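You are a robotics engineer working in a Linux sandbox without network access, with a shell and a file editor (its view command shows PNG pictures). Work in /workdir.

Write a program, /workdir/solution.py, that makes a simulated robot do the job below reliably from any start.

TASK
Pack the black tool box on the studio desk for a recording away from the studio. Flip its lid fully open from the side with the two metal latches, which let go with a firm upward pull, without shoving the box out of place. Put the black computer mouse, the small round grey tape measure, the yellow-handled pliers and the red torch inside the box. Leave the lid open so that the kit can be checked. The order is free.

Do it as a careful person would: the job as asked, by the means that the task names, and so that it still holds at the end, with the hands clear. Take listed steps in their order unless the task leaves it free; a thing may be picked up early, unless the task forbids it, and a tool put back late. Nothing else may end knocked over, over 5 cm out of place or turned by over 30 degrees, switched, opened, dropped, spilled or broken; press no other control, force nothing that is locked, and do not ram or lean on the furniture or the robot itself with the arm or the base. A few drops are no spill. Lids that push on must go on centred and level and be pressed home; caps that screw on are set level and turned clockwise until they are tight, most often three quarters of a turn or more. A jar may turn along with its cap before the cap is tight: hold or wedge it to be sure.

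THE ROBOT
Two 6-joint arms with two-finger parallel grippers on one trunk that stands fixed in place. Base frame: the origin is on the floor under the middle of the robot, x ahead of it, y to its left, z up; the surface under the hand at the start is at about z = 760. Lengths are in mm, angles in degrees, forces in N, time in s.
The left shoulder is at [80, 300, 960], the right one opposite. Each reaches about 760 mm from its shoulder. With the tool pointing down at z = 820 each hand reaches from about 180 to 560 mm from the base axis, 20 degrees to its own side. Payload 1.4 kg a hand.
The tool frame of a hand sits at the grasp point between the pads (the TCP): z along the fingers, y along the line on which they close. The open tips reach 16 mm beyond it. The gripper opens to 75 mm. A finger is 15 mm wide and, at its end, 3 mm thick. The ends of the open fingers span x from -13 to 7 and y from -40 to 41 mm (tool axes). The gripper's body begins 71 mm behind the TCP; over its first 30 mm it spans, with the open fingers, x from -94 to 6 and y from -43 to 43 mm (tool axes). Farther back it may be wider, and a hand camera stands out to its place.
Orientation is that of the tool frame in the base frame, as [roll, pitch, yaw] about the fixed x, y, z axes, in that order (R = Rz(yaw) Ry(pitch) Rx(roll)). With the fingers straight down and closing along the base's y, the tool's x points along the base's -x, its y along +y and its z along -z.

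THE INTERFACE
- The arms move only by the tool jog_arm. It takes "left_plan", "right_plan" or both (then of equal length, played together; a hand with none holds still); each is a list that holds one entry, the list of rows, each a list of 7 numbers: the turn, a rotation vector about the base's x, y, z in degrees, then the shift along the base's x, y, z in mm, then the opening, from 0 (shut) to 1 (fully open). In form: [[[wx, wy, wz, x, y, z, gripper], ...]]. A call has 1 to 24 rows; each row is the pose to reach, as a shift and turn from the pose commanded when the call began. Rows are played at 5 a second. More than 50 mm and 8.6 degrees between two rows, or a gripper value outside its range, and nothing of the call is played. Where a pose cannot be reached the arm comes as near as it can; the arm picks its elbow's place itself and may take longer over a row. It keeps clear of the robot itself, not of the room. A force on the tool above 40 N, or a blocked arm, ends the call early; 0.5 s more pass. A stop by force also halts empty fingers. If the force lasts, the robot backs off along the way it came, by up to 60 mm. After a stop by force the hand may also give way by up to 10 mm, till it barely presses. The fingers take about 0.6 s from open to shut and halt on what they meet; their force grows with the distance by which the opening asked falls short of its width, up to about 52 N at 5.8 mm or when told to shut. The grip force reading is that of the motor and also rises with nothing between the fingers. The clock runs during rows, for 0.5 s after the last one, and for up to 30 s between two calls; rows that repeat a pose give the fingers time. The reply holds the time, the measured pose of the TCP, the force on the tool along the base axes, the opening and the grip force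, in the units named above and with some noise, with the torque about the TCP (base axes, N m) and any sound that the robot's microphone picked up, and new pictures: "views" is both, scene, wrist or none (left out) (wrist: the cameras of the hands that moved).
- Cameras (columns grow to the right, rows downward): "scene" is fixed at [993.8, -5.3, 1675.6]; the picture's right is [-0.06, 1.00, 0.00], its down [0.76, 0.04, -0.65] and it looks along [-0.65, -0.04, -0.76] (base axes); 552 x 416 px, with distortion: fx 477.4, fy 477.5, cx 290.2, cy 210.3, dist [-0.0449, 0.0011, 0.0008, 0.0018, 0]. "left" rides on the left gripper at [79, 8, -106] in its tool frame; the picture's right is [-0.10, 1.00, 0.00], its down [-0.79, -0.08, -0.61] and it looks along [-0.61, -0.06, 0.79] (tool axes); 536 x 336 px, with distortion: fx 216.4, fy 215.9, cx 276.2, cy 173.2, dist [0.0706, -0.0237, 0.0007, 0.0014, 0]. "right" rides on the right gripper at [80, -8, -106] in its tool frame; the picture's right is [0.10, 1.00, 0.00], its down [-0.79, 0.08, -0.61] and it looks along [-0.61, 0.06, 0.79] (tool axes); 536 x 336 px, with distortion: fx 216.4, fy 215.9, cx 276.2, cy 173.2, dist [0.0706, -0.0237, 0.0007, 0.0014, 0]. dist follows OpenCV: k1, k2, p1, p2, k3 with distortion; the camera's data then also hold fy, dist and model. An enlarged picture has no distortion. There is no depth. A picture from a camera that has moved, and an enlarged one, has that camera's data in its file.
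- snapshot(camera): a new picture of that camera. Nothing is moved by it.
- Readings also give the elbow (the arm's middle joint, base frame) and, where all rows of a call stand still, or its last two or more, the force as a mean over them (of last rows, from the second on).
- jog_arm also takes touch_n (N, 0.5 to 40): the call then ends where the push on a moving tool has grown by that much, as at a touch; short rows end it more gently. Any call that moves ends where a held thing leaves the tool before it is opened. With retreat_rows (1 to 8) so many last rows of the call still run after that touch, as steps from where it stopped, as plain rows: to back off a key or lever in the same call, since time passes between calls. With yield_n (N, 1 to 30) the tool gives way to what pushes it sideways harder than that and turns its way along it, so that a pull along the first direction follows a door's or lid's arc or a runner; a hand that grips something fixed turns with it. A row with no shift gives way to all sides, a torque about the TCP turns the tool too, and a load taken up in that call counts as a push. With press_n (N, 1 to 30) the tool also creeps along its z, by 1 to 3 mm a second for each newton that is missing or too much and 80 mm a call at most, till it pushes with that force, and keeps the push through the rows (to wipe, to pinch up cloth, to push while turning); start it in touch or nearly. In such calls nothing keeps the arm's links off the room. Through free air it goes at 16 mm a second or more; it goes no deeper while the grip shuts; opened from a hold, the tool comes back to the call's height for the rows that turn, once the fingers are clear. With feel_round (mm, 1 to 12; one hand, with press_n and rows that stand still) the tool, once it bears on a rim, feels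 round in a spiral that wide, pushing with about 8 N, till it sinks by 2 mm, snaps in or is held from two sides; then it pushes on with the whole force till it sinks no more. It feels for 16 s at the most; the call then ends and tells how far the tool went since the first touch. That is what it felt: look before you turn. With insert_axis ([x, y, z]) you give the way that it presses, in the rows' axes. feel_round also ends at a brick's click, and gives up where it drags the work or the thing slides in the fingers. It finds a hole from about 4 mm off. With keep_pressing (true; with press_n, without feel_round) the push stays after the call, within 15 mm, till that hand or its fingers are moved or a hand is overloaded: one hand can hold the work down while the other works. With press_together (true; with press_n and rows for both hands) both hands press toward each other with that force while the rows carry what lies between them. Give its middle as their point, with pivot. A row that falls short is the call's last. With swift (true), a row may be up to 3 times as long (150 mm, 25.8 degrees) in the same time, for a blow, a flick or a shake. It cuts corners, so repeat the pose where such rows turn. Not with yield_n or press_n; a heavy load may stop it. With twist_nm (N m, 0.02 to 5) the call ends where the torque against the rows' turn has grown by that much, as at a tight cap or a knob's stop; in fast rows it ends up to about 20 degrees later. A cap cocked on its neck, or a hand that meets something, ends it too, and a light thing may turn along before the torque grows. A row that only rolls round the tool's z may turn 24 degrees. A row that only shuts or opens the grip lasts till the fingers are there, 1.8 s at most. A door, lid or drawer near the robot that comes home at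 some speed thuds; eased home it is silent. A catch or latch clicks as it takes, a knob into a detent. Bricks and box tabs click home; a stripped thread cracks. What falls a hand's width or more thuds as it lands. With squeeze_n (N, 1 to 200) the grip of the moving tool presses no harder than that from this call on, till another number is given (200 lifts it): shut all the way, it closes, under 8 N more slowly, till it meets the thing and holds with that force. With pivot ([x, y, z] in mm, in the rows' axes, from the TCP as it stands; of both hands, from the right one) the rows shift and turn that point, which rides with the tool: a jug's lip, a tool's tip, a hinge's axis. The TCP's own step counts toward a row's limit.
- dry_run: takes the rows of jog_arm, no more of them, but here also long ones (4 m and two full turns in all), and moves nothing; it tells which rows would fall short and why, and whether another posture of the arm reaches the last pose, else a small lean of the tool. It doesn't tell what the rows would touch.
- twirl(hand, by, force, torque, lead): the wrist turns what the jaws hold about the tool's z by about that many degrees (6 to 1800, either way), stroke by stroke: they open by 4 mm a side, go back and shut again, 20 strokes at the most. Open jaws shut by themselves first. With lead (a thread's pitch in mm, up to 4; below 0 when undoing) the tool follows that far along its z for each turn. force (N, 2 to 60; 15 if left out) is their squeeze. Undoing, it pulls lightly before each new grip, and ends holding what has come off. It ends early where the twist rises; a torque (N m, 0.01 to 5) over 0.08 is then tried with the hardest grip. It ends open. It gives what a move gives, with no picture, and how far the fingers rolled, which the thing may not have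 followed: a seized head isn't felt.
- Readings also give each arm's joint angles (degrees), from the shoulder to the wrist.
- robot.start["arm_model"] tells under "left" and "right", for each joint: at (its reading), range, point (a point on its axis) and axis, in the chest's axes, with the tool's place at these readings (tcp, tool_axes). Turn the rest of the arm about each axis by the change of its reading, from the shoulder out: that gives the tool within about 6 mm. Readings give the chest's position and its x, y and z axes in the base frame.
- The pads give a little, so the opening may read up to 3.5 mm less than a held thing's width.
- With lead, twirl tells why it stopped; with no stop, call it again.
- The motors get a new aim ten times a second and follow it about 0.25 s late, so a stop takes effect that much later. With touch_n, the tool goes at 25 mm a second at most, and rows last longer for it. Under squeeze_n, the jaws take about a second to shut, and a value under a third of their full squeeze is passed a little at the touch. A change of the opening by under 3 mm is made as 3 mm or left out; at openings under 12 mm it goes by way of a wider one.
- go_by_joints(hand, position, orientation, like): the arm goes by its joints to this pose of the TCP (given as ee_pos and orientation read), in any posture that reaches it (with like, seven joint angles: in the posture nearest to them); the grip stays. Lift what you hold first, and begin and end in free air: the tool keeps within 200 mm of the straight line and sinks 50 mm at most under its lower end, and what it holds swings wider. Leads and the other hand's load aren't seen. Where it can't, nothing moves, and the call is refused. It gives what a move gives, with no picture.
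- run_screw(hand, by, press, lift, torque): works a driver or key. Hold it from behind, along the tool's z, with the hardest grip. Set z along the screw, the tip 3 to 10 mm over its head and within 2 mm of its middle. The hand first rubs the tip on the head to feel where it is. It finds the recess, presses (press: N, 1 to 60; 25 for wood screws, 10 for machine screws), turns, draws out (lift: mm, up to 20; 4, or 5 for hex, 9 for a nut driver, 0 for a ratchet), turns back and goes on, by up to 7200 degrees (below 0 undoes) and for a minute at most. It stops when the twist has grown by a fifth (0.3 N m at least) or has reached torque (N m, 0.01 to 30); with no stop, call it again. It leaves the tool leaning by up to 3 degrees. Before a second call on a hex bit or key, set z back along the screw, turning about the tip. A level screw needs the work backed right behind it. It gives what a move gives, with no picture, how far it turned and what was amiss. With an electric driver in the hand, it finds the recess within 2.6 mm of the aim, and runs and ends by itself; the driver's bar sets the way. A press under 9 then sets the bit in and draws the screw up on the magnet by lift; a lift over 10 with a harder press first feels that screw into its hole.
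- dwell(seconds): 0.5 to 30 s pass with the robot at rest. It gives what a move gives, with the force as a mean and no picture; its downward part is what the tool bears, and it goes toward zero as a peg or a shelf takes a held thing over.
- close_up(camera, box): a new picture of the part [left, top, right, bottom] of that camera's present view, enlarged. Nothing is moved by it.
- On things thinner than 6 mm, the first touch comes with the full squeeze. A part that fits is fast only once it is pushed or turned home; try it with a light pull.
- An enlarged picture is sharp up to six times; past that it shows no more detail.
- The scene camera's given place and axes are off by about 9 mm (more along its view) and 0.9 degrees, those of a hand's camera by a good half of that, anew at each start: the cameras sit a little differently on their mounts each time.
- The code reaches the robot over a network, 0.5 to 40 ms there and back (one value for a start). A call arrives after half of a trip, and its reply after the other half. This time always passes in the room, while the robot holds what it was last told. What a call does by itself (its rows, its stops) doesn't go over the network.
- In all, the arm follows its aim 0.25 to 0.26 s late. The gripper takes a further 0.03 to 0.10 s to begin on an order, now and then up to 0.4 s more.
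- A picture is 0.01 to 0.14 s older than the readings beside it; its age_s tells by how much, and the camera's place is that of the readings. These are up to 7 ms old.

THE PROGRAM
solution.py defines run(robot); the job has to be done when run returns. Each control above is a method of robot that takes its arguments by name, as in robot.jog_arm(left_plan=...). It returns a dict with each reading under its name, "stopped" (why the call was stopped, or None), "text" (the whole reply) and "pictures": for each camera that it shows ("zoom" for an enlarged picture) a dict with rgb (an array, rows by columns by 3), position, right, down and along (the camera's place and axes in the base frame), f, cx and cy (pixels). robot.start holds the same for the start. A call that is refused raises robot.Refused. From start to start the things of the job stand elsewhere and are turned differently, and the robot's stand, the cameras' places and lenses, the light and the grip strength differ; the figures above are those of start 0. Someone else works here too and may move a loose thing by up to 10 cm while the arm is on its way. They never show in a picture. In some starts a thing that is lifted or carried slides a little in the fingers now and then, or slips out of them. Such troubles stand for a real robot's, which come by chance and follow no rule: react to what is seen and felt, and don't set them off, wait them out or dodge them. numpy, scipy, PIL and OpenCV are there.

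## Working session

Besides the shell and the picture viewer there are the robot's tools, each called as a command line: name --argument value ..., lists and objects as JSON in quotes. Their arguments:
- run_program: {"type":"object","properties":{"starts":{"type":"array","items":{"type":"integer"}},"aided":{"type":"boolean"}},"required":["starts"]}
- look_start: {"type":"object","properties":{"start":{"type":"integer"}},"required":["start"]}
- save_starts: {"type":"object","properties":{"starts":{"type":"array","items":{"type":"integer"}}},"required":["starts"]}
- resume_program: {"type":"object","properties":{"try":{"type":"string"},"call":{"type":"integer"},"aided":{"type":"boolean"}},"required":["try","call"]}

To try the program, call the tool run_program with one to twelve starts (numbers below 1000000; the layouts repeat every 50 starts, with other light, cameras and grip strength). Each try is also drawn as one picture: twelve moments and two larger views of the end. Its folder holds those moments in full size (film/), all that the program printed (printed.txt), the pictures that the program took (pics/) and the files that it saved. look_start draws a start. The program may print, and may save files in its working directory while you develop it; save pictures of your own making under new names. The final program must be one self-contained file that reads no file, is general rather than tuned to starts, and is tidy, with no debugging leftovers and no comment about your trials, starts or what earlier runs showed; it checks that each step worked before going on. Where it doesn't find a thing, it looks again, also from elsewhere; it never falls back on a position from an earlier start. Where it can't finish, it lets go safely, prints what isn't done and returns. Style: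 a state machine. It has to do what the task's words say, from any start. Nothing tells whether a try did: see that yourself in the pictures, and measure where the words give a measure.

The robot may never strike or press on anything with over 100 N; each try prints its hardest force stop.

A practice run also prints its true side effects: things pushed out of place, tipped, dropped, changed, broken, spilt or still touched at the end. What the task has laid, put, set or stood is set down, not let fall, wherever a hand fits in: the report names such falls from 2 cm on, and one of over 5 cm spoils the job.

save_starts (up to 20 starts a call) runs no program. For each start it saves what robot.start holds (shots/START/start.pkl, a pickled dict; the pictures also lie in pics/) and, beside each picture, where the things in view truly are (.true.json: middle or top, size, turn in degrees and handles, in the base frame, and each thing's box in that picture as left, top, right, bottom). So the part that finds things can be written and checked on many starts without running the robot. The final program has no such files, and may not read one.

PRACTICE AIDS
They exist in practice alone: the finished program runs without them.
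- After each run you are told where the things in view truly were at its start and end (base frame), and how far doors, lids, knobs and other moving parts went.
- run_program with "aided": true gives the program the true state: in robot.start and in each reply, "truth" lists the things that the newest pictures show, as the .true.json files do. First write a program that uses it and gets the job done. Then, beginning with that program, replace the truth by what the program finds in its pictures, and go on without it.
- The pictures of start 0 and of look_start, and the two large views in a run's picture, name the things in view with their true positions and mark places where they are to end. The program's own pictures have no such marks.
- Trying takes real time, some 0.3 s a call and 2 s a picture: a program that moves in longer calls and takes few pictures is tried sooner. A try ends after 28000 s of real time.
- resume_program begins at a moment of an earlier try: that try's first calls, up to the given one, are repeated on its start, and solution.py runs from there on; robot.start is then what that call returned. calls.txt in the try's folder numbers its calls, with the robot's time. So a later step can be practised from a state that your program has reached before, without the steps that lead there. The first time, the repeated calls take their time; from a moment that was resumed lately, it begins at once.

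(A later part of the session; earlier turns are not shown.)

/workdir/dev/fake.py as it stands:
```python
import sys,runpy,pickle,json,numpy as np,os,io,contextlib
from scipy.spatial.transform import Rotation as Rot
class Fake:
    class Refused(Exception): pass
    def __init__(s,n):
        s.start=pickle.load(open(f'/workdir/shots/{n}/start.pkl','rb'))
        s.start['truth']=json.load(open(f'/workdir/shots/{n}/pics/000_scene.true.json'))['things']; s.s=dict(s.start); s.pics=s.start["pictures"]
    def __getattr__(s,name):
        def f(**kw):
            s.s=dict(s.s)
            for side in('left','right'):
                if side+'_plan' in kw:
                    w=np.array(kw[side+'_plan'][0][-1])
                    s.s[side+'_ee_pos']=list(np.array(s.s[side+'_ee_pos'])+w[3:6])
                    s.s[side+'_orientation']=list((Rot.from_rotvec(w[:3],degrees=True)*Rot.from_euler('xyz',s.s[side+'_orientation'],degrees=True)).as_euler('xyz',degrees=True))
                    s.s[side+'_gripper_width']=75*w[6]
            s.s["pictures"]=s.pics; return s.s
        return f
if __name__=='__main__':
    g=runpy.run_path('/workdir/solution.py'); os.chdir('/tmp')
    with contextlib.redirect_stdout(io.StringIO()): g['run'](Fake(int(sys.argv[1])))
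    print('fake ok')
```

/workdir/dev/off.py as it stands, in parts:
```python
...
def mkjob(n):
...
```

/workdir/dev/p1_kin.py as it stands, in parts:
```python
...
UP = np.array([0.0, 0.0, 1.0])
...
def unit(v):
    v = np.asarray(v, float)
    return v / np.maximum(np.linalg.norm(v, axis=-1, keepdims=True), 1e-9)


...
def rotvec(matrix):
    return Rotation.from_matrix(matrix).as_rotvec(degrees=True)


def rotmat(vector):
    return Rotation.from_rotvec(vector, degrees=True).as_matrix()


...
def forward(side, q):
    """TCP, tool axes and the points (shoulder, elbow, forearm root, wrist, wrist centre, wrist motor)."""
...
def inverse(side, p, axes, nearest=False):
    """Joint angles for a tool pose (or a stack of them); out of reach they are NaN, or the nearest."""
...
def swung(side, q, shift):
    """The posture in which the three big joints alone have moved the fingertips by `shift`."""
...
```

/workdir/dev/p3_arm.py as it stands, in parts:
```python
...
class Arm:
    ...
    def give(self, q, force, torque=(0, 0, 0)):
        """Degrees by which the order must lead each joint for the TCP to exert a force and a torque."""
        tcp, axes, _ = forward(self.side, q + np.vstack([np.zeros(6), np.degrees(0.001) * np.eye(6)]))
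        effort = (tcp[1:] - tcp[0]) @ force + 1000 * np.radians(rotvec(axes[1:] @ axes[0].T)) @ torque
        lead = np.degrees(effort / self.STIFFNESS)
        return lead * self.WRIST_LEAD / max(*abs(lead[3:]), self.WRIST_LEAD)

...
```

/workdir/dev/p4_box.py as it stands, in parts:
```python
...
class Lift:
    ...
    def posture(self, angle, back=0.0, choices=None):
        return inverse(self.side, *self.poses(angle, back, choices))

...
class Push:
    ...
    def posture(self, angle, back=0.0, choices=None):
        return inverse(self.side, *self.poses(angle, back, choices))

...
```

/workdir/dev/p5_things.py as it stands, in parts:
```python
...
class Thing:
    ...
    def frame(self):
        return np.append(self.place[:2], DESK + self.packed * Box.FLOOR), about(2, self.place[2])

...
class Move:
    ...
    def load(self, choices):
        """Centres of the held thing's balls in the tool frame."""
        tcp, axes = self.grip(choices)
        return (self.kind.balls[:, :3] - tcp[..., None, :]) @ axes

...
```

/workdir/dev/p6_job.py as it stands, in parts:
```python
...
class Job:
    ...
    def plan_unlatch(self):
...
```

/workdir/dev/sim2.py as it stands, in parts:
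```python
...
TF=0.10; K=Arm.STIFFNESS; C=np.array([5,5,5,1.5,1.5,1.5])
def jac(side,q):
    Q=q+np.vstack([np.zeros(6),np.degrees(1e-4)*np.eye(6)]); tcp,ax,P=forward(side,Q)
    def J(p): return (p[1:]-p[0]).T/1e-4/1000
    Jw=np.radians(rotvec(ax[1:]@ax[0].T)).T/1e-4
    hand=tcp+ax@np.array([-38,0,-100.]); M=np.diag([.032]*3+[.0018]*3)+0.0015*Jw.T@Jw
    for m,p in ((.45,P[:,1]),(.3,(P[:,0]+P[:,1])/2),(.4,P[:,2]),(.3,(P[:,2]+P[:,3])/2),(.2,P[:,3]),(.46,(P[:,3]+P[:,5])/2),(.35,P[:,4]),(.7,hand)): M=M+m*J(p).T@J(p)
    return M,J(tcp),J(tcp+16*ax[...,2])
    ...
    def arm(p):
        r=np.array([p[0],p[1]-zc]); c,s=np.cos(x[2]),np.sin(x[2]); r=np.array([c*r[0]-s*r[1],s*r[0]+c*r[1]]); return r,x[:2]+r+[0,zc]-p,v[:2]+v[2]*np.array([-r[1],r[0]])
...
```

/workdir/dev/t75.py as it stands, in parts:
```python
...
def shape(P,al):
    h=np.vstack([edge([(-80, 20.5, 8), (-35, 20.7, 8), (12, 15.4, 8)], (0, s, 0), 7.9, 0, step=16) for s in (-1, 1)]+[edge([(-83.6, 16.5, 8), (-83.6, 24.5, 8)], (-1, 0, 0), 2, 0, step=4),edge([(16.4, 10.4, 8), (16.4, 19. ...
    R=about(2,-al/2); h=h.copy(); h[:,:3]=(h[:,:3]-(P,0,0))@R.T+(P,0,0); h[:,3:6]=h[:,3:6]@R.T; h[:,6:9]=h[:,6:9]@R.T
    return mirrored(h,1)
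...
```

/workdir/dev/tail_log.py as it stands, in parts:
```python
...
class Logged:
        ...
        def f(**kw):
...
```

```bash
cd /workdir/dev; cat sim3.py; ls -lt t*.py | head -30 | awk '{print $9}' | tr '\n' ' '; grep -l sim3 *.py
```

```text
from off import *
from sim2 import jac, holdq, K, C
def cr(r,f): return r[:,0]*f[:,1]-r[:,1]*f[:,0]
def perp(r): return np.stack([-r[:,1],r[:,0]],1)
class Rig:
    def __init__(s,box,hs,hq,ss,sq):
        B=box.frame[1][:,1:].T; s.Mh,Jh3,_=jac(hs,hq); s.Ms,_,Js3=jac(ss,sq); s.Jh=B@Jh3; s.Js=B@Js3
        s.big_s=np.vstack([np.linalg.solve(Js3[:,:3],B.T),np.zeros((3,2))]); s.big_h=np.vstack([np.linalg.solve(Jh3[:,:3],B.T),np.zeros((3,2))])
        s.fing=unit(B@forward(hs,hq)[1][:,2]); s.Jh3,s.Js3=Jh3,Js3
def sim(rig,pre,hrows,hforce,start,srows,point,normal,TF=.1,grip=30.,T=None,mu=.25,mud=.33,kc=6000.,trace=False,slope=0.,air=0.):
    """pre (n,2) N; hrows (n,k,2) mm big-joint offsets; hforce (n,k,2) extra N as joint lead; start (n,2), srows (n,k,2) mm from the touch point"""
    n,k=hrows.shape[:2]; T=T or .2*k+.4; dt=4e-4; T0=.12; one=np.ones(n); TF=TF*one; grip=grip*one; mud=mud*one
    Jh,Js=rig.Jh,rig.Js; Mhi,Msi=np.linalg.inv(rig.Mh),np.linalg.inv(rig.Ms)
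    H=np.concatenate([np.zeros((n,1,6)),hrows@rig.big_h.T/1000+hforce@Jh/K],1); S=np.concatenate([start[:,None],srows],1)@rig.big_s.T/1000
    mb,ml=1.2,.5; m=mb+ml; zc=(mb*.045+ml*.16)/m; Ib=mb*.0062; I=Ib+mb*(zc-.045)**2+ml*(.0045+(.16-zc)**2)
    x=np.zeros((n,2)); th=np.zeros(n); v=np.zeros((n,2)); w=np.zeros(n); qh=np.zeros((n,6)); vh=qh.copy(); qs=S[:,0].copy(); vs=qh.copy(); cs=qs.copy(); ch=qh.copy(); slip=np.zeros(n)
    point=np.array(point,float)/1000*one[:,None]; n0=unit(normal); f_=rig.fing; l_=np.array([-f_[1],f_[0]]); out=[]; onbody=point[:,1]<.124
    def at(p):
        p=np.asarray(p); a,b=p[...,0],p[...,1]-zc; r=np.stack([c*a-s*b,s*a+c*b],1); return r,x+r+[0,zc]-p,v+w[:,None]*perp(r)
    Wh=np.linalg.pinv(rig.Jh3.T); Ws=np.linalg.pinv(rig.Js3.T); stick=np.zeros((2,n)); gone=np.zeros(n,bool); fw=0
    for i in range(int((T+T0)/dt)):
        t=i*dt-T0; u=min(max(t,0)/.2,k-1e-6); j=int(u); u-=j
        ch+=(H[:,j]*(1-u)+H[:,j+1]*u-ch)*(dt/TF)[:,None]; cs+=(S[:,j]*(1-u)+S[:,j+1]*u-cs)*(dt/TF)[:,None]
        c,s=np.cos(th),np.sin(th); F=np.zeros((n,2)); F[:,1]=-m*9.81
        r,d,vel=at((0,.191)); e=qh@Jh.T-d; ev=vh@Jh.T-vel
        along=15000*(e@f_-slip)+60*ev@f_+pre@f_; lim=np.clip(along,-grip,grip*3); slip+=(along-lim)/15000*.3
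        alive=slip>-.012; fh=(lim[:,None]*f_+(15000*e@l_+60*ev@l_+pre@l_)[:,None]*l_)*alive[:,None]; F+=fh; Tq=cr(r,fh)
        rh=at((.106,.124))[0]; ext=0; desk=0
        for a,y in enumerate((-.095,.095)):
            r,d,vel=at((y,0)); N=np.maximum(0,-40000*(d[:,1]+air/1000)-120*vel[:,1])*(d[:,1]+air/1000<0)
            stick[a]=np.clip(stick[a]-20000*vel[:,0]*dt,-mud*N,mud*N); f=np.stack([np.clip(stick[a]-60*vel[:,0],-mud*N,mud*N),N],1); F+=f; Tq+=cr(r,f); ext=ext+cr(r-rh,f); desk=desk+N
        r,d,vel=at(point); nn=np.stack([c*n0[0]-s*n0[1],s*n0[0]+c*n0[1]],1); tt=perp(nn); e=qs@Js.T-d; pen=(e*nn).sum(1); off=(e*tt).sum(1); rel=vs@Js.T-vel
        n2=nn*np.cos(np.radians(slope))-tt*np.sin(np.radians(slope)); t2=perp(n2); pen=(e*n2).sum(1)
        N=np.maximum(0,kc*pen+kc/85*(rel*n2).sum(1)*np.minimum(pen/3e-4,1))*(pen>0); fs=N[:,None]*(n2+mu*t2*np.tanh((rel*t2).sum(1)/.04)[:,None])
        if abs(n0[0])<.5:
            gone=np.where(pen>0,gone|(off>.004),False); fs=fs*~gone[:,None]; N=N*~gone
            W=np.maximum(0,-kc*off-kc/85*(rel*tt).sum(1)*np.minimum(-off/3e-4,1))*(off<0); fw=W[:,None]*(-tt+mu*nn*np.tanh((rel*nn).sum(1)/.04)[:,None]); rw=r+pen[:,None]*nn
            F+=fw; Tq+=cr(rw,fw); ext=ext+cr(rw-rh,fw)*(pen<-.001); onbody=False
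        if abs(n0[0])>.5: r=r+off[:,None]*tt; onbody=point[:,1]+off*perp(n0[None])[0,1]<.124
        F+=fs; Tq+=cr(r,fs); ext=ext+cr(r-rh,fs)*onbody
        a=F/m; al=Tq/I; rb=at((0,.045))[0]; ab=a+al[:,None]*perp(rb)-w[:,None]**2*rb
        tau=-(Ib*al+cr(rb-rh,mb*(ab+[0,9.81]))-ext)
        toh=K*(ch-qh)-C*vh; tos=K*(cs-qs)-C*vs
        if t>0: out.append((tau,N,-np.degrees(th),1000*(x[:,0]+zc*s),1000*(x[:,1]+zc-zc*c),np.hypot(*fh.T),-1000*slip,np.linalg.norm((toh+pre@Jh)@Wh.T,axis=1),np.linalg.norm(tos@Ws.T,axis=1),np.hypot(*(vs@Js.T).T),1000*off,desk,np.degrees(abs(ch-qh+pre@Jh/K).max(1)),1000*qs@Js[1]))
        v+=dt*a; w+=dt*al; x+=dt*v; th+=dt*w
        vh+=dt*(toh-(fh-pre)@Jh)@Mhi; qh+=dt*vh; vs+=dt*(tos-(fs+fw)@Js)@Msi; qs+=dt*vs
    o=dict(zip('tau N tilt y z Fh slip readh reads v off desk err sz'.split(),np.array(out).transpose(1,0,2)))
    def mean(ms):
        W=int(ms/.4); cs=np.cumsum(o['tau'],0); return (cs[W:]-cs[:-W])/W
    m50=mean(50); ip=m50.argmax(0)+125; ar=np.arange(n); hit=(o['N']>0).argmax(0)
    R=dict(m50=m50.max(0),m20=mean(20).max(0),m100=mean(100).max(0),tp=ip*dt,thit=hit*dt,v=o['v'][hit,ar],N=o['N'].max(0),slipp=o['slip'][ip,ar],slip=o['slip'].max(0),Fh=o['Fh'].max(0),readh=o['readh'].max(0),reads=o['reads'].max(0),tilt=o['tilt'].max(0),tiltp=o['tilt'][ip,ar],ymin=o['y'].min(0),ymax=o['y'].max(0),yend=o['y'][-1],z=o['z'].max(0),off=o['off'][hit,ar],err=o['err'].max(0),sz=o['sz'].min(0),szp=o['sz'][hit,ar],sztop=o['sz'].max(0))
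    return (R,o) if trace else R
def show(R,i): return ' '.join('%s %s'%(k,('%.2f' if k in('m50','m20','m100','tp','thit','v') else '%.0f')%v[i]) for k,v in R.items())
def rig(n,lean,style=None):
    job=mkjob(n); style=style or Knock
    job.tries=0; style.LEAN,keep=lean,style.LEAN; lift,blow=job.plan_unlatch(); style.LEAN=keep
    l=holdq(job,lift.side,lean); print(n,'holder',lift.side,l.choice,round(l.value),type(blow).__name__,blow.choice,round(blow.value))
    return Rig(job.box,lift.side,l.posture(0),blow.side,blow.stroke(blow.choice)[0])
if __name__=='__main__':
    for lean in (-20,-40):
        g=rig(7,lean); A=np.array
        cases=[(70,-70,0),(75,-70,20),(75,-70,30),(75,-20,30),(75,75,0),(75,75,30),(75,200,30)]; n=len(cases); d=A([.707,.707])
        t=time.time(); R=sim(g,A([[0,16.5]]*n),np.zeros((n,3,2)),A([[c[2]*d,(0,-11),(0,-11)] for c in cases]),A([[70.,0]]*n),A([[(-c[0],0),(-c[1],0),(-min(c[1],0),0)] for c in cases],float),(104,118),(-1,0)); print(time.time()-t)
        for i,c in enumerate(cases): print(c,show(R,i))
t81.py t74.py t80.py tail_log.py t79.py t78.py t77.py t76.py t75.py t73.py t72.py t71.py t70.py t69.py t68.py t45.py t67.py t65.py t66.py t64.py t63.py t62.py t61.py t60.py t59.py t58.py t57.py t54.py t56.py t55.py t50.py
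t51.py
```

```bash
cd /workdir/dev; cat > t82.py <<'EOF'
import pickle,sys,numpy as np
np.set_printoptions(precision=2,suppress=True,linewidth=220)
st,log=pickle.load(open('../runs/%s/log.pkl'%sys.argv[1],'rb')); base=pickle.load(open('../runs/%s/ckpt.pkl'%sys.argv[1],'rb'))[0][0]
s=sys.argv[2]
for rng in sys.argv[3:]:
  a,b=map(int,rng.split('-'))
  for c in range(a,b+1):
    n,kw,r=log[c-1-base]
    T={t['name']:t for t in r.get('truth',[])}
    lid=(T['tool box lid']['now'] if 'tool box lid' in T else '', T['tool box']['centre'] if 'tool box' in T else '')
    if n!='jog_arm': print(c,n,lid); continue
    p=kw.get(s+'_plan')
    print(c,kw.get('squeeze_n'),len(p[0]) if p else '-',np.round(p[0][-1],0) if p else '',*[r.get(s+k) for k in ('_ee_pos','_orientation','_force','_torque','_gripper_width')],*lid,'CLICK'*('click' in r['text']),'STOP'*bool(r['stopped']))
  print()
EOF
python3 t82.py 059_start20 left 173-180 215-222 241-248 286-293
```

```text
173 200 3 [0. 0. 0. 0. 0. 0. 0.] [603.3, 179.7, 962.8] [-164.5, -4.8, -87.9] [-1.0, -0.3, 5.2] [0.06, 0.04, -0.11] 22.3 -0.0 [599.0, 175.0, 822.0]  
174 None -  [603.3, 179.7, 962.7] [-164.5, -4.8, -87.9] [-3.0, 0.3, 5.3] [0.1, 0.07, -0.1] 22.3 -0.0 [599.0, 175.0, 822.0]  
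175 None -  [603.3, 179.7, 962.8] [-164.5, -4.8, -87.9] [-0.3, 0.9, 6.4] [0.08, -0.01, -0.04] 22.3 -0.0 [599.0, 175.0, 822.0]  
176 None 4 [ -3.  -8.  -0.  13. -11.  55.   0.] [574.1, 183.8, 960.3] [-164.4, -3.8, -88.0] [-0.2, 1.1, 4.0] [0.1, 0.34, -0.01] 22.3 2.3 [579.0, 180.0, 822.0]  STOP
177 snapshot (2.3, [579.0, 180.0, 822.0])
178 None -  [578.3, 183.1, 967.4] [-162.9, -4.1, -88.0] [6.8, -0.5, 7.0] [0.23, 0.5, -0.17] 22.3 2.1 [579.0, 180.0, 822.0]  
179 200 24 [-1.  1.  0. 29. -3. -2.  0.] [583.7, 182.8, 962.1] [-168.2, -3.7, -87.8] [-8.6, 1.8, 2.5] [0.18, -0.35, 0.15] 22.3 -0.0 [579.0, 179.0, 822.0] CLICK 
180 200 3 [0. 0. 0. 0. 0. 0. 0.] [583.7, 182.8, 962.1] [-168.2, -3.7, -87.8] [-9.1, 0.7, 4.1] [0.28, -0.23, 0.16] 22.3 -0.0 [579.0, 179.0, 822.0]  

215 None -  [593.0, 180.7, 962.6] [-161.6, -2.1, -87.8] [-6.0, 0.1, 1.6] [-0.05, -0.21, -0.02] 22.0 -0.0 [591.0, 179.0, 822.0]  
216 None -  [593.0, 180.7, 962.6] [-161.6, -2.1, -87.8] [-6.0, 0.7, 1.1] [-0.06, -0.27, -0.03] 22.0 -0.0 [591.0, 179.0, 822.0]  
217 None -  [593.0, 180.7, 962.6] [-161.6, -2.1, -87.8] [-6.3, 0.3, 1.5] [-0.08, -0.31, -0.02] 22.0 -0.0 [591.0, 179.0, 822.0]  
218 None 4 [ -3.  -8.  -0.  17. -11.  47.   0.] [594.3, 189.1, 966.8] [-161.3, -0.8, -87.4] [8.1, 1.0, -0.2] [0.12, 0.53, -0.21] 22.3 0.0 [593.0, 191.0, 822.0] CLICK 
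219 snapshot (0.0, [593.0, 191.0, 822.0])
220 None -  [594.3, 189.1, 966.8] [-161.3, -0.8, -87.5] [4.5, 2.7, -0.1] [0.04, 0.19, -0.11] 22.0 -0.0 [593.0, 191.0, 822.0]  
221 200 2 [  1.   3.   0.  -3.   3. -24.   0.] [594.3, 189.5, 965.5] [-161.2, -0.8, -87.5] [3.9, 1.1, 5.2] [0.09, 0.37, -0.11] 22.0 -0.0 [593.0, 191.0, 822.0]  
222 200 3 [0. 0. 0. 0. 0. 0. 0.] [594.3, 189.5, 965.5] [-161.2, -0.8, -87.5] [5.3, 0.7, 4.9] [0.07, 0.25, -0.14] 22.0 -0.0 [593.0, 191.0, 822.0]  

241 200 3 [0. 0. 0. 0. 0. 0. 0.] [598.6, 180.4, 962.6] [-161.6, -1.6, -87.4] [-6.9, 1.0, 1.1] [0.01, -0.49, 0.02] 22.0 -0.0 [596.0, 183.0, 822.0]  
242 None -  [598.6, 180.4, 962.6] [-161.6, -1.6, -87.4] [-7.6, 0.7, 0.7] [0.06, -0.5, 0.06] 22.0 -0.0 [596.0, 183.0, 822.0]  
243 None -  [598.6, 180.4, 962.6] [-161.6, -1.6, -87.4] [-7.7, 1.4, 0.6] [0.06, -0.33, -0.01] 22.0 -0.0 [596.0, 183.0, 822.0]  
244 None 4 [ -3.  -8.  -0.  17. -10.  48.   0.] [572.5, 184.3, 970.0] [-158.3, -1.2, -87.3] [-8.5, 1.5, -2.1] [-0.08, 0.4, -0.06] 22.0 2.7 [575.0, 190.0, 822.0]  STOP
245 snapshot (2.7, [575.0, 190.0, 822.0])
246 None -  [572.6, 184.4, 969.8] [-158.5, -1.1, -87.4] [-4.9, 1.3, -2.5] [0.07, 0.34, -0.11] 22.0 2.5 [575.0, 190.0, 822.0]  
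247 200 19 [ -1.   4.  -0.  26.  -3. -12.   0.] [581.2, 183.8, 962.7] [-165.3, -1.0, -87.6] [-12.2, 1.5, 0.4] [0.16, -0.29, 0.18] 22.3 -0.0 [578.0, 189.0, 822.0] CLICK 
248 200 3 [0. 0. 0. 0. 0. 0. 0.] [581.2, 183.8, 962.8] [-165.3, -1.0, -87.6] [-10.7, 1.3, 0.7] [0.18, -0.24, 0.21] 22.3 -0.0 [578.0, 189.0, 822.0]  

286 None -  [611.8, 178.2, 964.5] [-162.6, -3.8, -87.7] [-2.7, 0.2, 4.6] [0.05, -0.28, 0.07] 22.0 -0.0 [605.0, 173.0, 822.0]  
287 None -  [611.8, 178.2, 964.5] [-162.6, -3.8, -87.7] [-1.7, -0.4, 4.3] [0.17, -0.23, 0.14] 22.0 -0.0 [605.0, 173.0, 822.0]  
288 None -  [611.8, 178.2, 964.5] [-162.6, -3.8, -87.7] [-2.3, 0.6, 5.4] [0.14, -0.2, 0.1] 22.0 -0.0 [605.0, 173.0, 822.0]  
289 None 4 [ -3.  -9.  -0.  14. -11.  57.   0.] [588.6, 181.4, 969.8] [-162.0, -2.8, -86.5] [-5.4, 2.4, 0.8] [-0.1, 0.53, -0.19] 22.3 2.8 [590.0, 180.0, 822.0]  STOP
290 snapshot (2.8, [590.0, 180.0, 822.0])
291 None -  [588.9, 181.6, 969.5] [-162.0, -2.8, -86.5] [3.1, 0.1, 2.2] [0.12, 0.58, -0.16] 22.3 2.6 [590.0, 180.0, 822.0]  
292 200 24 [ -1.   1.  -1.  22.  -2. -10.   0.] [598.3, 180.6, 964.4] [-165.1, -3.0, -87.1] [-5.3, 0.6, 3.0] [0.19, 0.05, 0.21] 22.3 -0.0 [593.0, 179.0, 822.0] CLICK 
293 200 2 [-0.  0. -0.  0. -0. -1.  0.] [598.3, 180.7, 964.3] [-165.2, -3.1, -87.1] [-5.3, 1.3, 3.7] [0.26, 0.02, 0.22] 22.3 -0.0 [593.0, 179.0, 822.0]  
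```

```bash
cd /workdir/dev; sed -n 1,30p sim2.py | cut -c1-260; cat off.py | cut -c1-260; grep -n "def swung" -A14 p1_kin.py; for f in t5[2-9].py t6[0-2].py t6[4-8].py; do echo "## $f: $(head -2 $f | tr '\n' ' ' | cut -c1-200)"; done
```

```text
from off import *
TF=0.10; K=Arm.STIFFNESS; C=np.array([5,5,5,1.5,1.5,1.5])
def jac(side,q):
    Q=q+np.vstack([np.zeros(6),np.degrees(1e-4)*np.eye(6)]); tcp,ax,P=forward(side,Q)
    def J(p): return (p[1:]-p[0]).T/1e-4/1000
    Jw=np.radians(rotvec(ax[1:]@ax[0].T)).T/1e-4
    hand=tcp+ax@np.array([-38,0,-100.]); M=np.diag([.032]*3+[.0018]*3)+0.0015*Jw.T@Jw
    for m,p in ((.45,P[:,1]),(.3,(P[:,0]+P[:,1])/2),(.4,P[:,2]),(.3,(P[:,2]+P[:,3])/2),(.2,P[:,3]),(.46,(P[:,3]+P[:,5])/2),(.35,P[:,4]),(.7,hand)): M=M+m*J(p).T@J(p)
    return M,J(tcp),J(tcp+16*ax[...,2])
def simulate(box,hs,hq,ss,sq,way,rows,run,point,normal,pre=(0,16.5),hrows=(0,),hdir=(0,1),T=0.6,mu=0.25,lean=0.,kc=6000.,air=0.):
    """y toward hinge, z up. lean = static push of the striker before the stroke (run must be 0). returns t,tau,N,tilt,y,v,|Fh|,spring forces"""
    B=box.frame[1][:,1:].T; Mh,Jh3,_=jac(hs,hq); Ms,_,Js3=jac(ss,sq); Jh=B@Jh3; Js=B@Js3; pre=np.array(pre,float)
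    dq=np.r_[np.linalg.solve(Js3[:,:3],B.T@unit(way))/1000,0,0,0]; hdq=Jh.T@unit(hdir)/K
    Mhi,Msi=np.linalg.inv(Mh),np.linalg.inv(Ms)
    mb,ml=1.2,.5; m=mb+ml; zc=(mb*.045+ml*.16)/m; Ib=mb*.0062; I=Ib+mb*(zc-.045)**2+ml*(.0045+(.16-zc)**2)
    x=np.zeros(3); v=np.zeros(3); qh=np.zeros(6); vh=np.zeros(6); qs=-run*dq; vs=np.zeros(6); cs=-run; ch=0; dt=2e-4; out=[]
    def arm(p):
        r=np.array([p[0],p[1]-zc]); c,s=np.cos(x[2]),np.sin(x[2]); r=np.array([c*r[0]-s*r[1],s*r[0]+c*r[1]]); return r,x[:2]+r+[0,zc]-p,v[:2]+v[2]*np.array([-r[1],r[0]])
    cr=lambda r,f:r[0]*f[1]-r[1]*f[0]
    n=unit(normal); t_=np.array([-n[1],n[0]]); point=np.array(point)/1000; ls=lean*unit(way); T0=0.15
    for i in range(int((T+T0)/dt)):
        t=i*dt-T0
        cs+=(np.interp(t,0.2*np.arange(len(rows)+1),[-run,*rows])-cs)*dt/TF; ch+=(np.interp(t,0.2*np.arange(len(hrows)+1),[0,*hrows])-ch)*dt/TF
        F=np.array([0,-m*9.81]); Tq=0; body=[]
        r,d,w=arm((0,.191)); fh=(20000*(Jh@qh-d)+80*(Jh@vh-w)+pre)*(pre[1]!=0); F=F+fh; Tq+=cr(r,fh)
        for y in (-.095,.095):
            r,d,w=arm((y,0)); N=max(0,-60000*(d[1]+air)-150*w[1]) if d[1]+air<0 else 0; f=np.array([-.33*N*np.tanh(w[0]/.005),N]); F=F+f; Tq+=cr(r,f); body.append((r,f))
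        r,d,w=arm(point); pen=(Js@qs-d)@n+lean/kc; rel=Js@vs-w; N=max(0,kc*pen+kc/85*rel@n*min(pen/3e-4,1)) if pen>0 else 0
        fs=N*(n+mu*t_*np.tanh(rel@t_/.02)); F=F+fs; Tq+=cr(r,fs)
        if point[1]<.124: body.append((r,fs))
# offline planning with the truth:  from off import *;  job=mkjob(layout)
import sys,os,json,pickle,time
for f in ('p1_kin.py','p2_eye.py','p2b_cal.py','p2c_find.py','p3_arm.py','p4_box.py','p5_things.py','p6_job.py','tail_log.py'): exec(open('/workdir/dev/'+f).read())
sys.path.insert(0,'/workdir/dev')
from fake import Fake
def allT(s):
    A={}
    for c in ['left','right','scene']:
        for t in json.load(open(f'/workdir/shots/{s%50}/pics/000_{c}.true.json'))['things']: A[t['name']]=t
    return A
TN={'mouse':('computer mouse',90),'tape measure':('tape measure',0),'torch':('torch',0),'pliers':('pliers',0)}
def mkjob(n):
    T=allT(n); R=Logged(Fake(n)); R.aided=False; job=Job(R); job.box=Box([*T['tool box']['centre'][:2],T['tool box']['yaw']])
    job.home=job.box.place.copy()
    for t in job.things: a,b=TN[t.kind.name]; t.place=np.array([*T[a]['centre'][:2],T[a]['yaw']+b],float)
    c=np.array([*T['tumbler']['centre'][:2],DESK])
    job.bystanders=[Solid(c,(0,0,68),radius=45),Solid(c+[30,-120,0],(0,0,68),radius=45),Solid(c+[100,900,0],(0,0,193),radius=36)]
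    job.brink=Solid(apply(about(2,-3),(-500,0,0))+(c[0]-316,0,DESK),(500,2000,500),about(2,-3))
    for s,a in job.arms.items(): a.play([own(s,PARK)])
    return job
def typ(job):
    y=wrap(job.box.place[2]); return 'A' if -135<y<-45 else 'B' if 45<y<135 else 'C'
171:def swung(side, q, shift):
172-    """The posture in which the three big joints alone have moved the fingertips by `shift`."""
173-    def tips(q):
174-        tcp, axes, _ = forward(side, q)
175-        return tcp + 16 * axes[..., 2]
176-
177-    target, nudges = tips(q) + shift, np.eye(3, 6)
178-    for _ in range(3):
179-        levers = (tips(q[..., None, :] + 0.01 * nudges) - tips(q)[..., None, :]) / 0.01
180-        damped = levers @ np.swapaxes(levers, -1, -2) + 0.1 * np.eye(3)
181-        q = q + apply(np.linalg.inv(np.nan_to_num(damped, nan=0.0) + 1e-9 * np.eye(3)) @ levers, target - tips(q)) @ nudges
182-    return q
183-
184-
185-def joint_room(q):
## t52.py: from t51 import * A=np.array 
## t53.py: from t51 import * def evalA(g,X,RUN,pert=((0,0,30,.1),(-3,5,32,.115),(2,-5,27,.085))): 
## t54.py: from off import * for n in map(int,sys.argv[1:]): 
## t55.py: from t51 import * PERT=((0,0,30,.1,1,1),(-7,4,32,.115,.88,1.12),(5,-4,27,.085,1.1,.88),(-7,-3,30,.09,1.12,1.12)); SLOPE=24. 
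## t56.py: from t51 import * PERT=((0,0,30,.1),(-5,5,32,.115),(4,-5,27,.085),(-5,-4,30,.09)); SLOPE=20. 
## t57.py: from off import * run,a,b,base=sys.argv[1],int(sys.argv[2]),int(sys.argv[3]),int(sys.argv[4]) 
## t58.py: # replay the aim bookkeeping from a log: prints reading - assumed aim after each jog from off import * 
## t59.py: from off import * def near(run,i): 
## t60.py: from t56 import * job=mkjob(int(sys.argv[1])); lift,blow=job.plan_unlatch(); g=Rig(job.box,lift.side,lift.posture(0),blow.side,blow.posture((0,0))) 
## t61.py: from eps import * D=[] 
## t62.py: from off import * D=pickle.load(open('boxD.pkl','rb')) 
## t64.py: from off import * for tx in (490,540,590,640): 
## t65.py: from data import * RUNS=['015_start1','015_start10','015_start22','015_start3','017_start2','017_start7','018_start15','018_start16','032_start16','032_start19','038_start34','038_start7'] 
## t66.py: from data import * ims=[] 
## t67.py: from off import * s,log=pickle.load(open('../runs/049_start34/log.pkl','rb')); r=log[138-80][2]; print(r['text'][:400]) 
## t68.py: # t68.py RUN FROM TO : jog log in calibrated joints from eps import * 
```

```bash
cd /workdir/dev; cat > sim4.py <<'EOF'
# two-body (box + lid) stroke simulator with latch release; rows are joint offsets in degrees
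from off import *
from sim2 import jac, K, C
def cr(r,f): return r[:,0]*f[:,1]-r[:,1]*f[:,0]
def perp(r): return np.stack([-r[:,1],r[:,0]],1)
def jw(side,q,axis):
    ax=forward(side,q+np.vstack([np.zeros(6),np.degrees(1e-4)*np.eye(6)]))[1]; return np.radians(rotvec(ax[1:]@ax[0].T))@axis/1e-4
class Rig:
    def __init__(s,job):
        s.job=job; s.lift,s.blow=lift,blow=job.plan_unlatch(); box=job.box; s.B=B=box.frame[1][:,1:].T; s.hq=lift.posture(0); s.sq=blow.posture((0,0)); s.arm=job.arms[lift.side]
        s.Mh,Jh3,_=jac(lift.side,s.hq); s.Ms,_,Js3=jac(blow.side,s.sq); s.Jh=B@Jh3; s.Js=B@Js3; s.Jw=jw(lift.side,s.hq,box.frame[1][:,0])
        s.fing=unit(B@forward(lift.side,s.hq)[1][:,2]); s.Jh3,s.Js3=Jh3,Js3; s.flick=isinstance(blow,Flick)
    def h(s,tug,weight,roll=0):
        q=s.hq
        if roll: tcp,axes,_=forward(s.lift.side,q); q=inverse(s.lift.side,tcp,rotmat(-roll*s.job.box.frame[1][:,0])@axes,nearest=True)
        q=swung(s.lift.side,q,s.B.T@np.array(tug,float)); return q-s.hq+s.arm.give(q,weight*UP)
    def s_(s,shift): return s.blow.posture(shift)-s.sq
def sim(rig,H,S,pre,release,tgrip=2.5,TF=.1,grip=30.,T=None,mu=.25,mud=.33,kc=6000.,slope=0.,trace=False):
    """H,S (n,k+1,6) deg offsets incl. the start row; pre = start weight (N up); release Nm"""
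    n,k=len(H),H.shape[1]-1; T=T or .2*k+.7; dt=2.5e-4; T0=.15; one=np.ones(n); TF=TF*one; grip=grip*one; mud=mud*one; release=release*one; tgrip=tgrip*one
    H=np.radians(H); S=np.radians(S); Jh,Js,Jw=rig.Jh,rig.Js,rig.Jw; Mhi,Msi=np.linalg.inv(rig.Mh),np.linalg.inv(rig.Ms)
    air=rig.blow.HANG/1000; point,n0=((np.array([-.103,.126]),np.array([0.,1])) if rig.flick else (np.array([.104,.118]),np.array([-1.,0])))
    m=[1.2,.5]; I=[1.2*.0062,.5*.0045]; cg=[np.array([0,.045]),np.array([0,.16])]
    x=np.zeros((2,n,2)); v=x.copy(); th=np.zeros((2,n)); w=th.copy(); qh=np.zeros((n,6)); vh=qh.copy(); qs=S[:,0].copy(); vs=qh.copy(); cs=qs.copy(); ch=H[:,0].copy(); slip=np.zeros(n); tslip=np.zeros(n)
    pre0=np.array([0,pre]); f_=rig.fing; l_=np.array([-f_[1],f_[0]]); out=[]; free=np.zeros(n,bool); cleared=free.copy(); ema=np.zeros(n); stick=np.zeros((2,n)); gone=free.copy()
    def at(b,p):
        p=np.asarray(p); a,z=p[...,0]-cg[b][0],p[...,1]-cg[b][1]; r=np.stack([c[b]*a-s[b]*z,s[b]*a+c[b]*z],1); return r,x[b]+r+cg[b]-p,v[b]+w[b][:,None]*perp(r)
    def add(b,r,f): F[b]+=f; Tq[b]+=cr(r,f)
    for i in range(int((T+T0)/dt)):
        t=i*dt-T0; u=min(max(t,0)/.2,k-1e-6); j=int(u); u-=j
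        ch+=(H[:,j]*(1-u)+H[:,j+1]*u-ch)*(dt/TF)[:,None]; cs+=(S[:,j]*(1-u)+S[:,j+1]*u-cs)*(dt/TF)[:,None]
        c,s=np.cos(th),np.sin(th); F=np.zeros((2,n,2)); Tq=np.zeros((2,n)); F[0,:,1]=-m[0]*9.81; F[1,:,1]=-m[1]*9.81
        r0,d0,v0=at(0,(.106,.124)); r1,d1,v1=at(1,(.106,.124)); f=1.5e5*(d0-d1)+60*(v0-v1); add(1,r1,f); add(0,r0,-f)
        phi=th[0]-th[1]; dphi=w[0]-w[1]; tau=np.where(free,0,600*phi+1.0*dphi); ema+=(tau-ema)*dt/.025; free|=ema>release; cleared|=free&(phi>.035)
        stop=np.where(cleared,.035,0); shut=free*np.maximum(0,-(150*(phi-stop)+.8*dphi))*(phi<stop); Tq[1]+=tau-shut; Tq[0]-=tau-shut
        r,d,vel=at(1,(0,.191)); e=qh@Jh.T-d; ev=vh@Jh.T-vel
        along=15000*(e@f_-slip)+60*ev@f_+pre0@f_; lim=np.clip(along,-grip,grip*3); slip+=(along-lim)/15000*.3
        alive=slip>-.012; fh=(lim[:,None]*f_+(15000*e@l_+60*ev@l_+pre0@l_)[:,None]*l_)*alive[:,None]; add(1,r,fh)
        tg=25*(qh@Jw-th[1]-tslip)+.1*(vh@Jw-w[1]); tl=np.clip(tg,-tgrip,tgrip)*alive; tslip+=(tg-tl)/25*.3; Tq[1]+=tl
        for a,y in enumerate((-.095,.095)):
            r,d,vel=at(0,(y,0)); N=np.maximum(0,-40000*(d[:,1]+air)-120*vel[:,1])*(d[:,1]+air<0)
            stick[a]=np.clip(stick[a]-20000*vel[:,0]*dt,-mud*N,mud*N); add(0,r,np.stack([np.clip(stick[a]-60*vel[:,0],-mud*N,mud*N),N],1))
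        b=int(rig.flick); r,d,vel=at(b,point); nn=np.stack([c[b]*n0[0]-s[b]*n0[1],s[b]*n0[0]+c[b]*n0[1]],1); tt=perp(nn); e=qs@Js.T-d; off=(e*tt).sum(1); rel=vs@Js.T-vel
        n2=nn*np.cos(np.radians(slope))-tt*np.sin(np.radians(slope)); t2=perp(n2); pen=(e*n2).sum(1); fw=0
        N=np.maximum(0,kc*pen+kc/130*(rel*n2).sum(1)*np.minimum(pen/3e-4,1))*(pen>0); fs=N[:,None]*(n2+mu*t2*np.tanh((rel*t2).sum(1)/.04)[:,None])
        if rig.flick:
            gone=np.where(pen>0,gone|(off>.004),False); fs=fs*~gone[:,None]; N=N*~gone
            W=np.maximum(0,-kc*off-kc/130*(rel*tt).sum(1)*np.minimum(-off/3e-4,1))*(off<0)*(pen<.05); fw=W[:,None]*(-tt+mu*nn*np.tanh((rel*nn).sum(1)/.04)[:,None])
            low=(pen<-.001)[:,None]; add(0,at(0,point)[0]+pen[:,None]*nn,fw*low); add(1,r+pen[:,None]*nn,fw*~low)
        else: r=r+off[:,None]*tt
        add(b,r,fs)
        if t>0 and i%4==0: d=at(0,(0,0))[1]; out.append((tau,shut,np.degrees(phi),-np.degrees(th[0]),1000*d[:,0],1000*d[:,1],-1000*slip,free*1.,N,1000*qh@Jh[1],1000*qh@Jh[0]))
        for b in (0,1): v[b]+=dt*F[b]/m[b]; w[b]+=dt*Tq[b]/I[b]
        x+=dt*v; th+=dt*w
        vh+=dt*(K*(ch-qh)-C*vh-fh@Jh-tl[:,None]*Jw)@Mhi; qh+=dt*vh; vs+=dt*(K*(cs-qs)-C*vs-(fs+fw)@Js)@Msi; qs+=dt*vs
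    o=dict(zip('tau shut phi tilt y z slip free N hz hy'.split(),np.array(out).transpose(1,0,2)))
    def mean(a,W): cs=np.cumsum(a,0); return (cs[W:]-cs[:-W])/W
    R=dict(m50=mean(o['tau'],50).max(0),free=o['free'][-1],shut=mean(o['shut'],40).max(0),phi=o['phi'].max(0),phie=o['phi'][-1],tilt=o['tilt'].max(0),tiltn=o['tilt'].min(0),tilte=o['tilt'][-1],ymin=o['y'].min(0),ymax=o['y'].max(0),ye=o['y'][-1],z=o['z'].max(0),ze=o['z'][-1],slip=o['slip'].max(0),N=o['N'].max(0),hz=o['hz'][-1],hy=o['hy'][-1])
    return (R,o) if trace else R
def show(R,i): return ' '.join('%s %s'%(k,('%.2f' if k in('m50','shut') else '%3.0f')%v[i]) for k,v in R.items())
def pad(L):
    k=max(map(len,L)); return np.array([list(l)+[l[-1]]*(k-len(l)) for l in L])
def table(g,cases,rel=(9,1.5),**kw):
    """cases: name -> (holder rows [(tug,weight,roll)], striker shifts)"""
    pre=17.*g.flick; w0=17. if g.flick else -7.
    H=pad([[g.h((0,0),w0)]+[g.h(*r) for r in h] for h,_ in cases.values() for _r in rel]); S=pad([[g.s_(x) for x in (g.blow.START,*s)] for _,s in cases.values() for _r in rel])
    if H.shape[1]>S.shape[1]: S=pad(list(S)+[H[0]])[:-1]
    R=sim(g,H,S,pre,np.tile(rel,len(cases)),slope=20.*g.flick,**kw)
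    for i,name in enumerate(cases):
        for j,r in enumerate(rel): print('%-26s'%(name if j==0 else ''),r,show(R,i*len(rel)+j))
EOF
cat > t83.py <<'EOF'
from sim4 import *
g=Rig(mkjob(int(sys.argv[1]))); print(g.lift.side,g.lift.choice,type(g.blow).__name__,g.blow.choice)
W=-7; s0=[(-72,4),(70,0),(75,0)]; s1=[(88,0),(-58,12),(30,0),(75,0)]
cases={'old0':([((48,62),W),((-25,0),W),((0,4),2)],s0),
'old1':([((40,-65),W),((105,65),W),((-28,0),W),((0,4),2)],s1),
'0 (0,0)w5':([((48,62),W),((0,0),5),((10,0),7)],s0),
'0 (10,0)w7 roll6':([((48,62),W),((10,0),7,6),((15,5),7,6)],s0),
'1 (0,0)w5':([((40,-65),W),((105,65),W),((0,0),5),((10,0),7)],s1),
'1 (-10,0)w7 roll8':([((40,-65),W),((105,65),W),((-10,0),7,8),((10,5),7,8)],s1),
'1 (10,0)w7 roll8':([((40,-65),W),((105,65),W),((10,0),7,8),((15,5),7,8)],s1),
'1 (-28,0)w7 roll15':([((40,-65),W),((105,65),W),((-28,0),7,15),((0,5),7,10)],s1),
}
t=time.time(); table(g,cases,rel=(9,2.2,1.4)); print(time.time()-t)
EOF
export OMP_NUM_THREADS=1 OPENBLAS_NUM_THREADS=1; python3 t83.py 20
```

```text
left [ -1.   -3.6 -17.7 -11.2  -0.5] Knock [ -0.8   9.4   8.2 -94.4]
old0                       9 m50 2.00 free   0 shut 0.00 phi   0 phie   0 tilt   2 tiltn  -0 tilte   0 ymin  -6 ymax  10 ye  -2 z   3 ze  -0 slip  -0 N  51 hz   0 hy  -2
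                           2.2 m50 2.00 free   0 shut 0.00 phi   0 phie   0 tilt   2 tiltn  -0 tilte   0 ymin  -6 ymax  10 ye  -2 z   3 ze  -0 slip  -0 N  51 hz   0 hy  -2
                           1.4 m50 1.11 free   1 shut 2.22 phi   5 phie   2 tilt   0 tiltn  -0 tilte  -0 ymin  -4 ymax  10 ye  -4 z  -0 ze  -0 slip  -0 N  51 hz   3 hy  -2
old1                       9 m50 2.87 free   0 shut 0.00 phi   0 phie  -0 tilt   2 tiltn  -0 tilte  -0 ymin  -0 ymax  23 ye   8 z   2 ze  -0 slip   1 N  60 hz   1 hy   7
                           2.2 m50 1.74 free   1 shut 3.18 phi   4 phie   2 tilt   2 tiltn  -1 tilte  -0 ymin  -0 ymax  23 ye   5 z   2 ze   0 slip   1 N  60 hz   5 hy   5
                           1.4 m50 1.00 free   1 shut 3.61 phi   5 phie   2 tilt   2 tiltn  -1 tilte  -0 ymin  -0 ymax  23 ye   4 z   2 ze   0 slip   0 N  60 hz   4 hy   5
0 (0,0)w5                  9 m50 2.08 free   0 shut 0.00 phi   0 phie   0 tilt   3 tiltn  -0 tilte   0 ymin  -6 ymax  10 ye   4 z   4 ze  -0 slip  -0 N  52 hz   0 hy   5
                           2.2 m50 2.08 free   0 shut 0.00 phi   0 phie   0 tilt   3 tiltn  -0 tilte   0 ymin  -6 ymax  10 ye   4 z   4 ze  -0 slip  -0 N  52 hz   0 hy   5
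                           1.4 m50 1.11 free   1 shut 1.23 phi   6 phie   2 tilt   0 tiltn  -1 tilte  -0 ymin  -4 ymax  10 ye  -0 z   2 ze  -0 slip  -0 N  52 hz   4 hy   2
0 (10,0)w7 roll6           9 m50 2.10 free   0 shut 0.00 phi   0 phie   0 tilt   3 tiltn  -0 tilte   0 ymin  -6 ymax  13 ye  13 z   5 ze   1 slip  -0 N  52 hz   1 hy  15
                           2.2 m50 2.10 free   0 shut 0.00 phi   0 phie   0 tilt   3 tiltn  -0 tilte   0 ymin  -6 ymax  13 ye  13 z   5 ze   1 slip  -0 N  52 hz   1 hy  15
                           1.4 m50 1.14 free   1 shut 0.00 phi   7 phie   5 tilt   0 tiltn  -1 tilte  -0 ymin  -3 ymax  10 ye   2 z   1 ze  -0 slip  -0 N  52 hz  10 hy   8
1 (0,0)w5                  9 m50 2.93 free   0 shut 0.00 phi   0 phie  -0 tilt   2 tiltn  -1 tilte  -1 ymin  -0 ymax  23 ye  15 z   3 ze   1 slip   2 N  60 hz   3 hy  14
                           2.2 m50 1.76 free   1 shut 2.19 phi   6 phie   2 tilt   2 tiltn  -3 tilte  -1 ymin  -0 ymax  23 ye  12 z   4 ze   2 slip   1 N  60 hz   7 hy  11
                           1.4 m50 1.02 free   1 shut 2.42 phi   7 phie   2 tilt   2 tiltn  -3 tilte  -1 ymin  -0 ymax  23 ye  13 z   5 ze   2 slip   0 N  60 hz   6 hy  10
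1 (-10,0)w7 roll8          9 m50 2.94 free   0 shut 0.00 phi   0 phie   0 tilt   2 tiltn   0 tilte   0 ymin  -0 ymax  23 ye  14 z   3 ze   0 slip   2 N  60 hz   2 hy  16
                           2.2 m50 1.76 free   1 shut 0.40 phi   7 phie   4 tilt   2 tiltn  -2 tilte  -0 ymin  -0 ymax  23 ye   8 z   3 ze  -0 slip   1 N  60 hz   9 hy  13
                           1.4 m50 1.01 free   1 shut 0.29 phi   8 phie   5 tilt   2 tiltn  -3 tilte  -0 ymin  -0 ymax  23 ye   6 z   4 ze  -0 slip   0 N  60 hz   9 hy  12
1 (10,0)w7 roll8           9 m50 2.94 free   0 shut 0.00 phi   0 phie   0 tilt   2 tiltn   0 tilte   0 ymin  -0 ymax  23 ye  17 z   4 ze   0 slip   2 N  60 hz   2 hy  18
                           2.2 m50 1.76 free   1 shut 0.00 phi   7 phie   4 tilt   2 tiltn  -2 tilte  -0 ymin  -0 ymax  23 ye  12 z   3 ze  -0 slip   1 N  60 hz   8 hy  16
                           1.4 m50 1.01 free   1 shut 0.09 phi   9 phie   4 tilt   2 tiltn  -3 tilte  -0 ymin  -0 ymax  23 ye  11 z   4 ze  -0 slip   0 N  60 hz   8 hy  16
1 (-28,0)w7 roll15         9 m50 2.93 free   0 shut 0.00 phi   0 phie   0 tilt   2 tiltn   0 tilte   0 ymin  -0 ymax  23 ye  14 z   3 ze  -0 slip   1 N  60 hz   2 hy  15
                           2.2 m50 1.76 free   1 shut 0.00 phi   7 phie   7 tilt   2 tiltn  -1 tilte  -0 ymin  -7 ymax  23 ye  -7 z   2 ze  -0 slip   1 N  60 hz  13 hy   2
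                           1.4 m50 1.00 free   1 shut 0.00 phi   8 phie   7 tilt   2 tiltn  -2 tilte  -0 ymin  -8 ymax  23 ye  -8 z   2 ze  -0 slip   0 N  60 hz  13 hy   1
2.192004442214966
```

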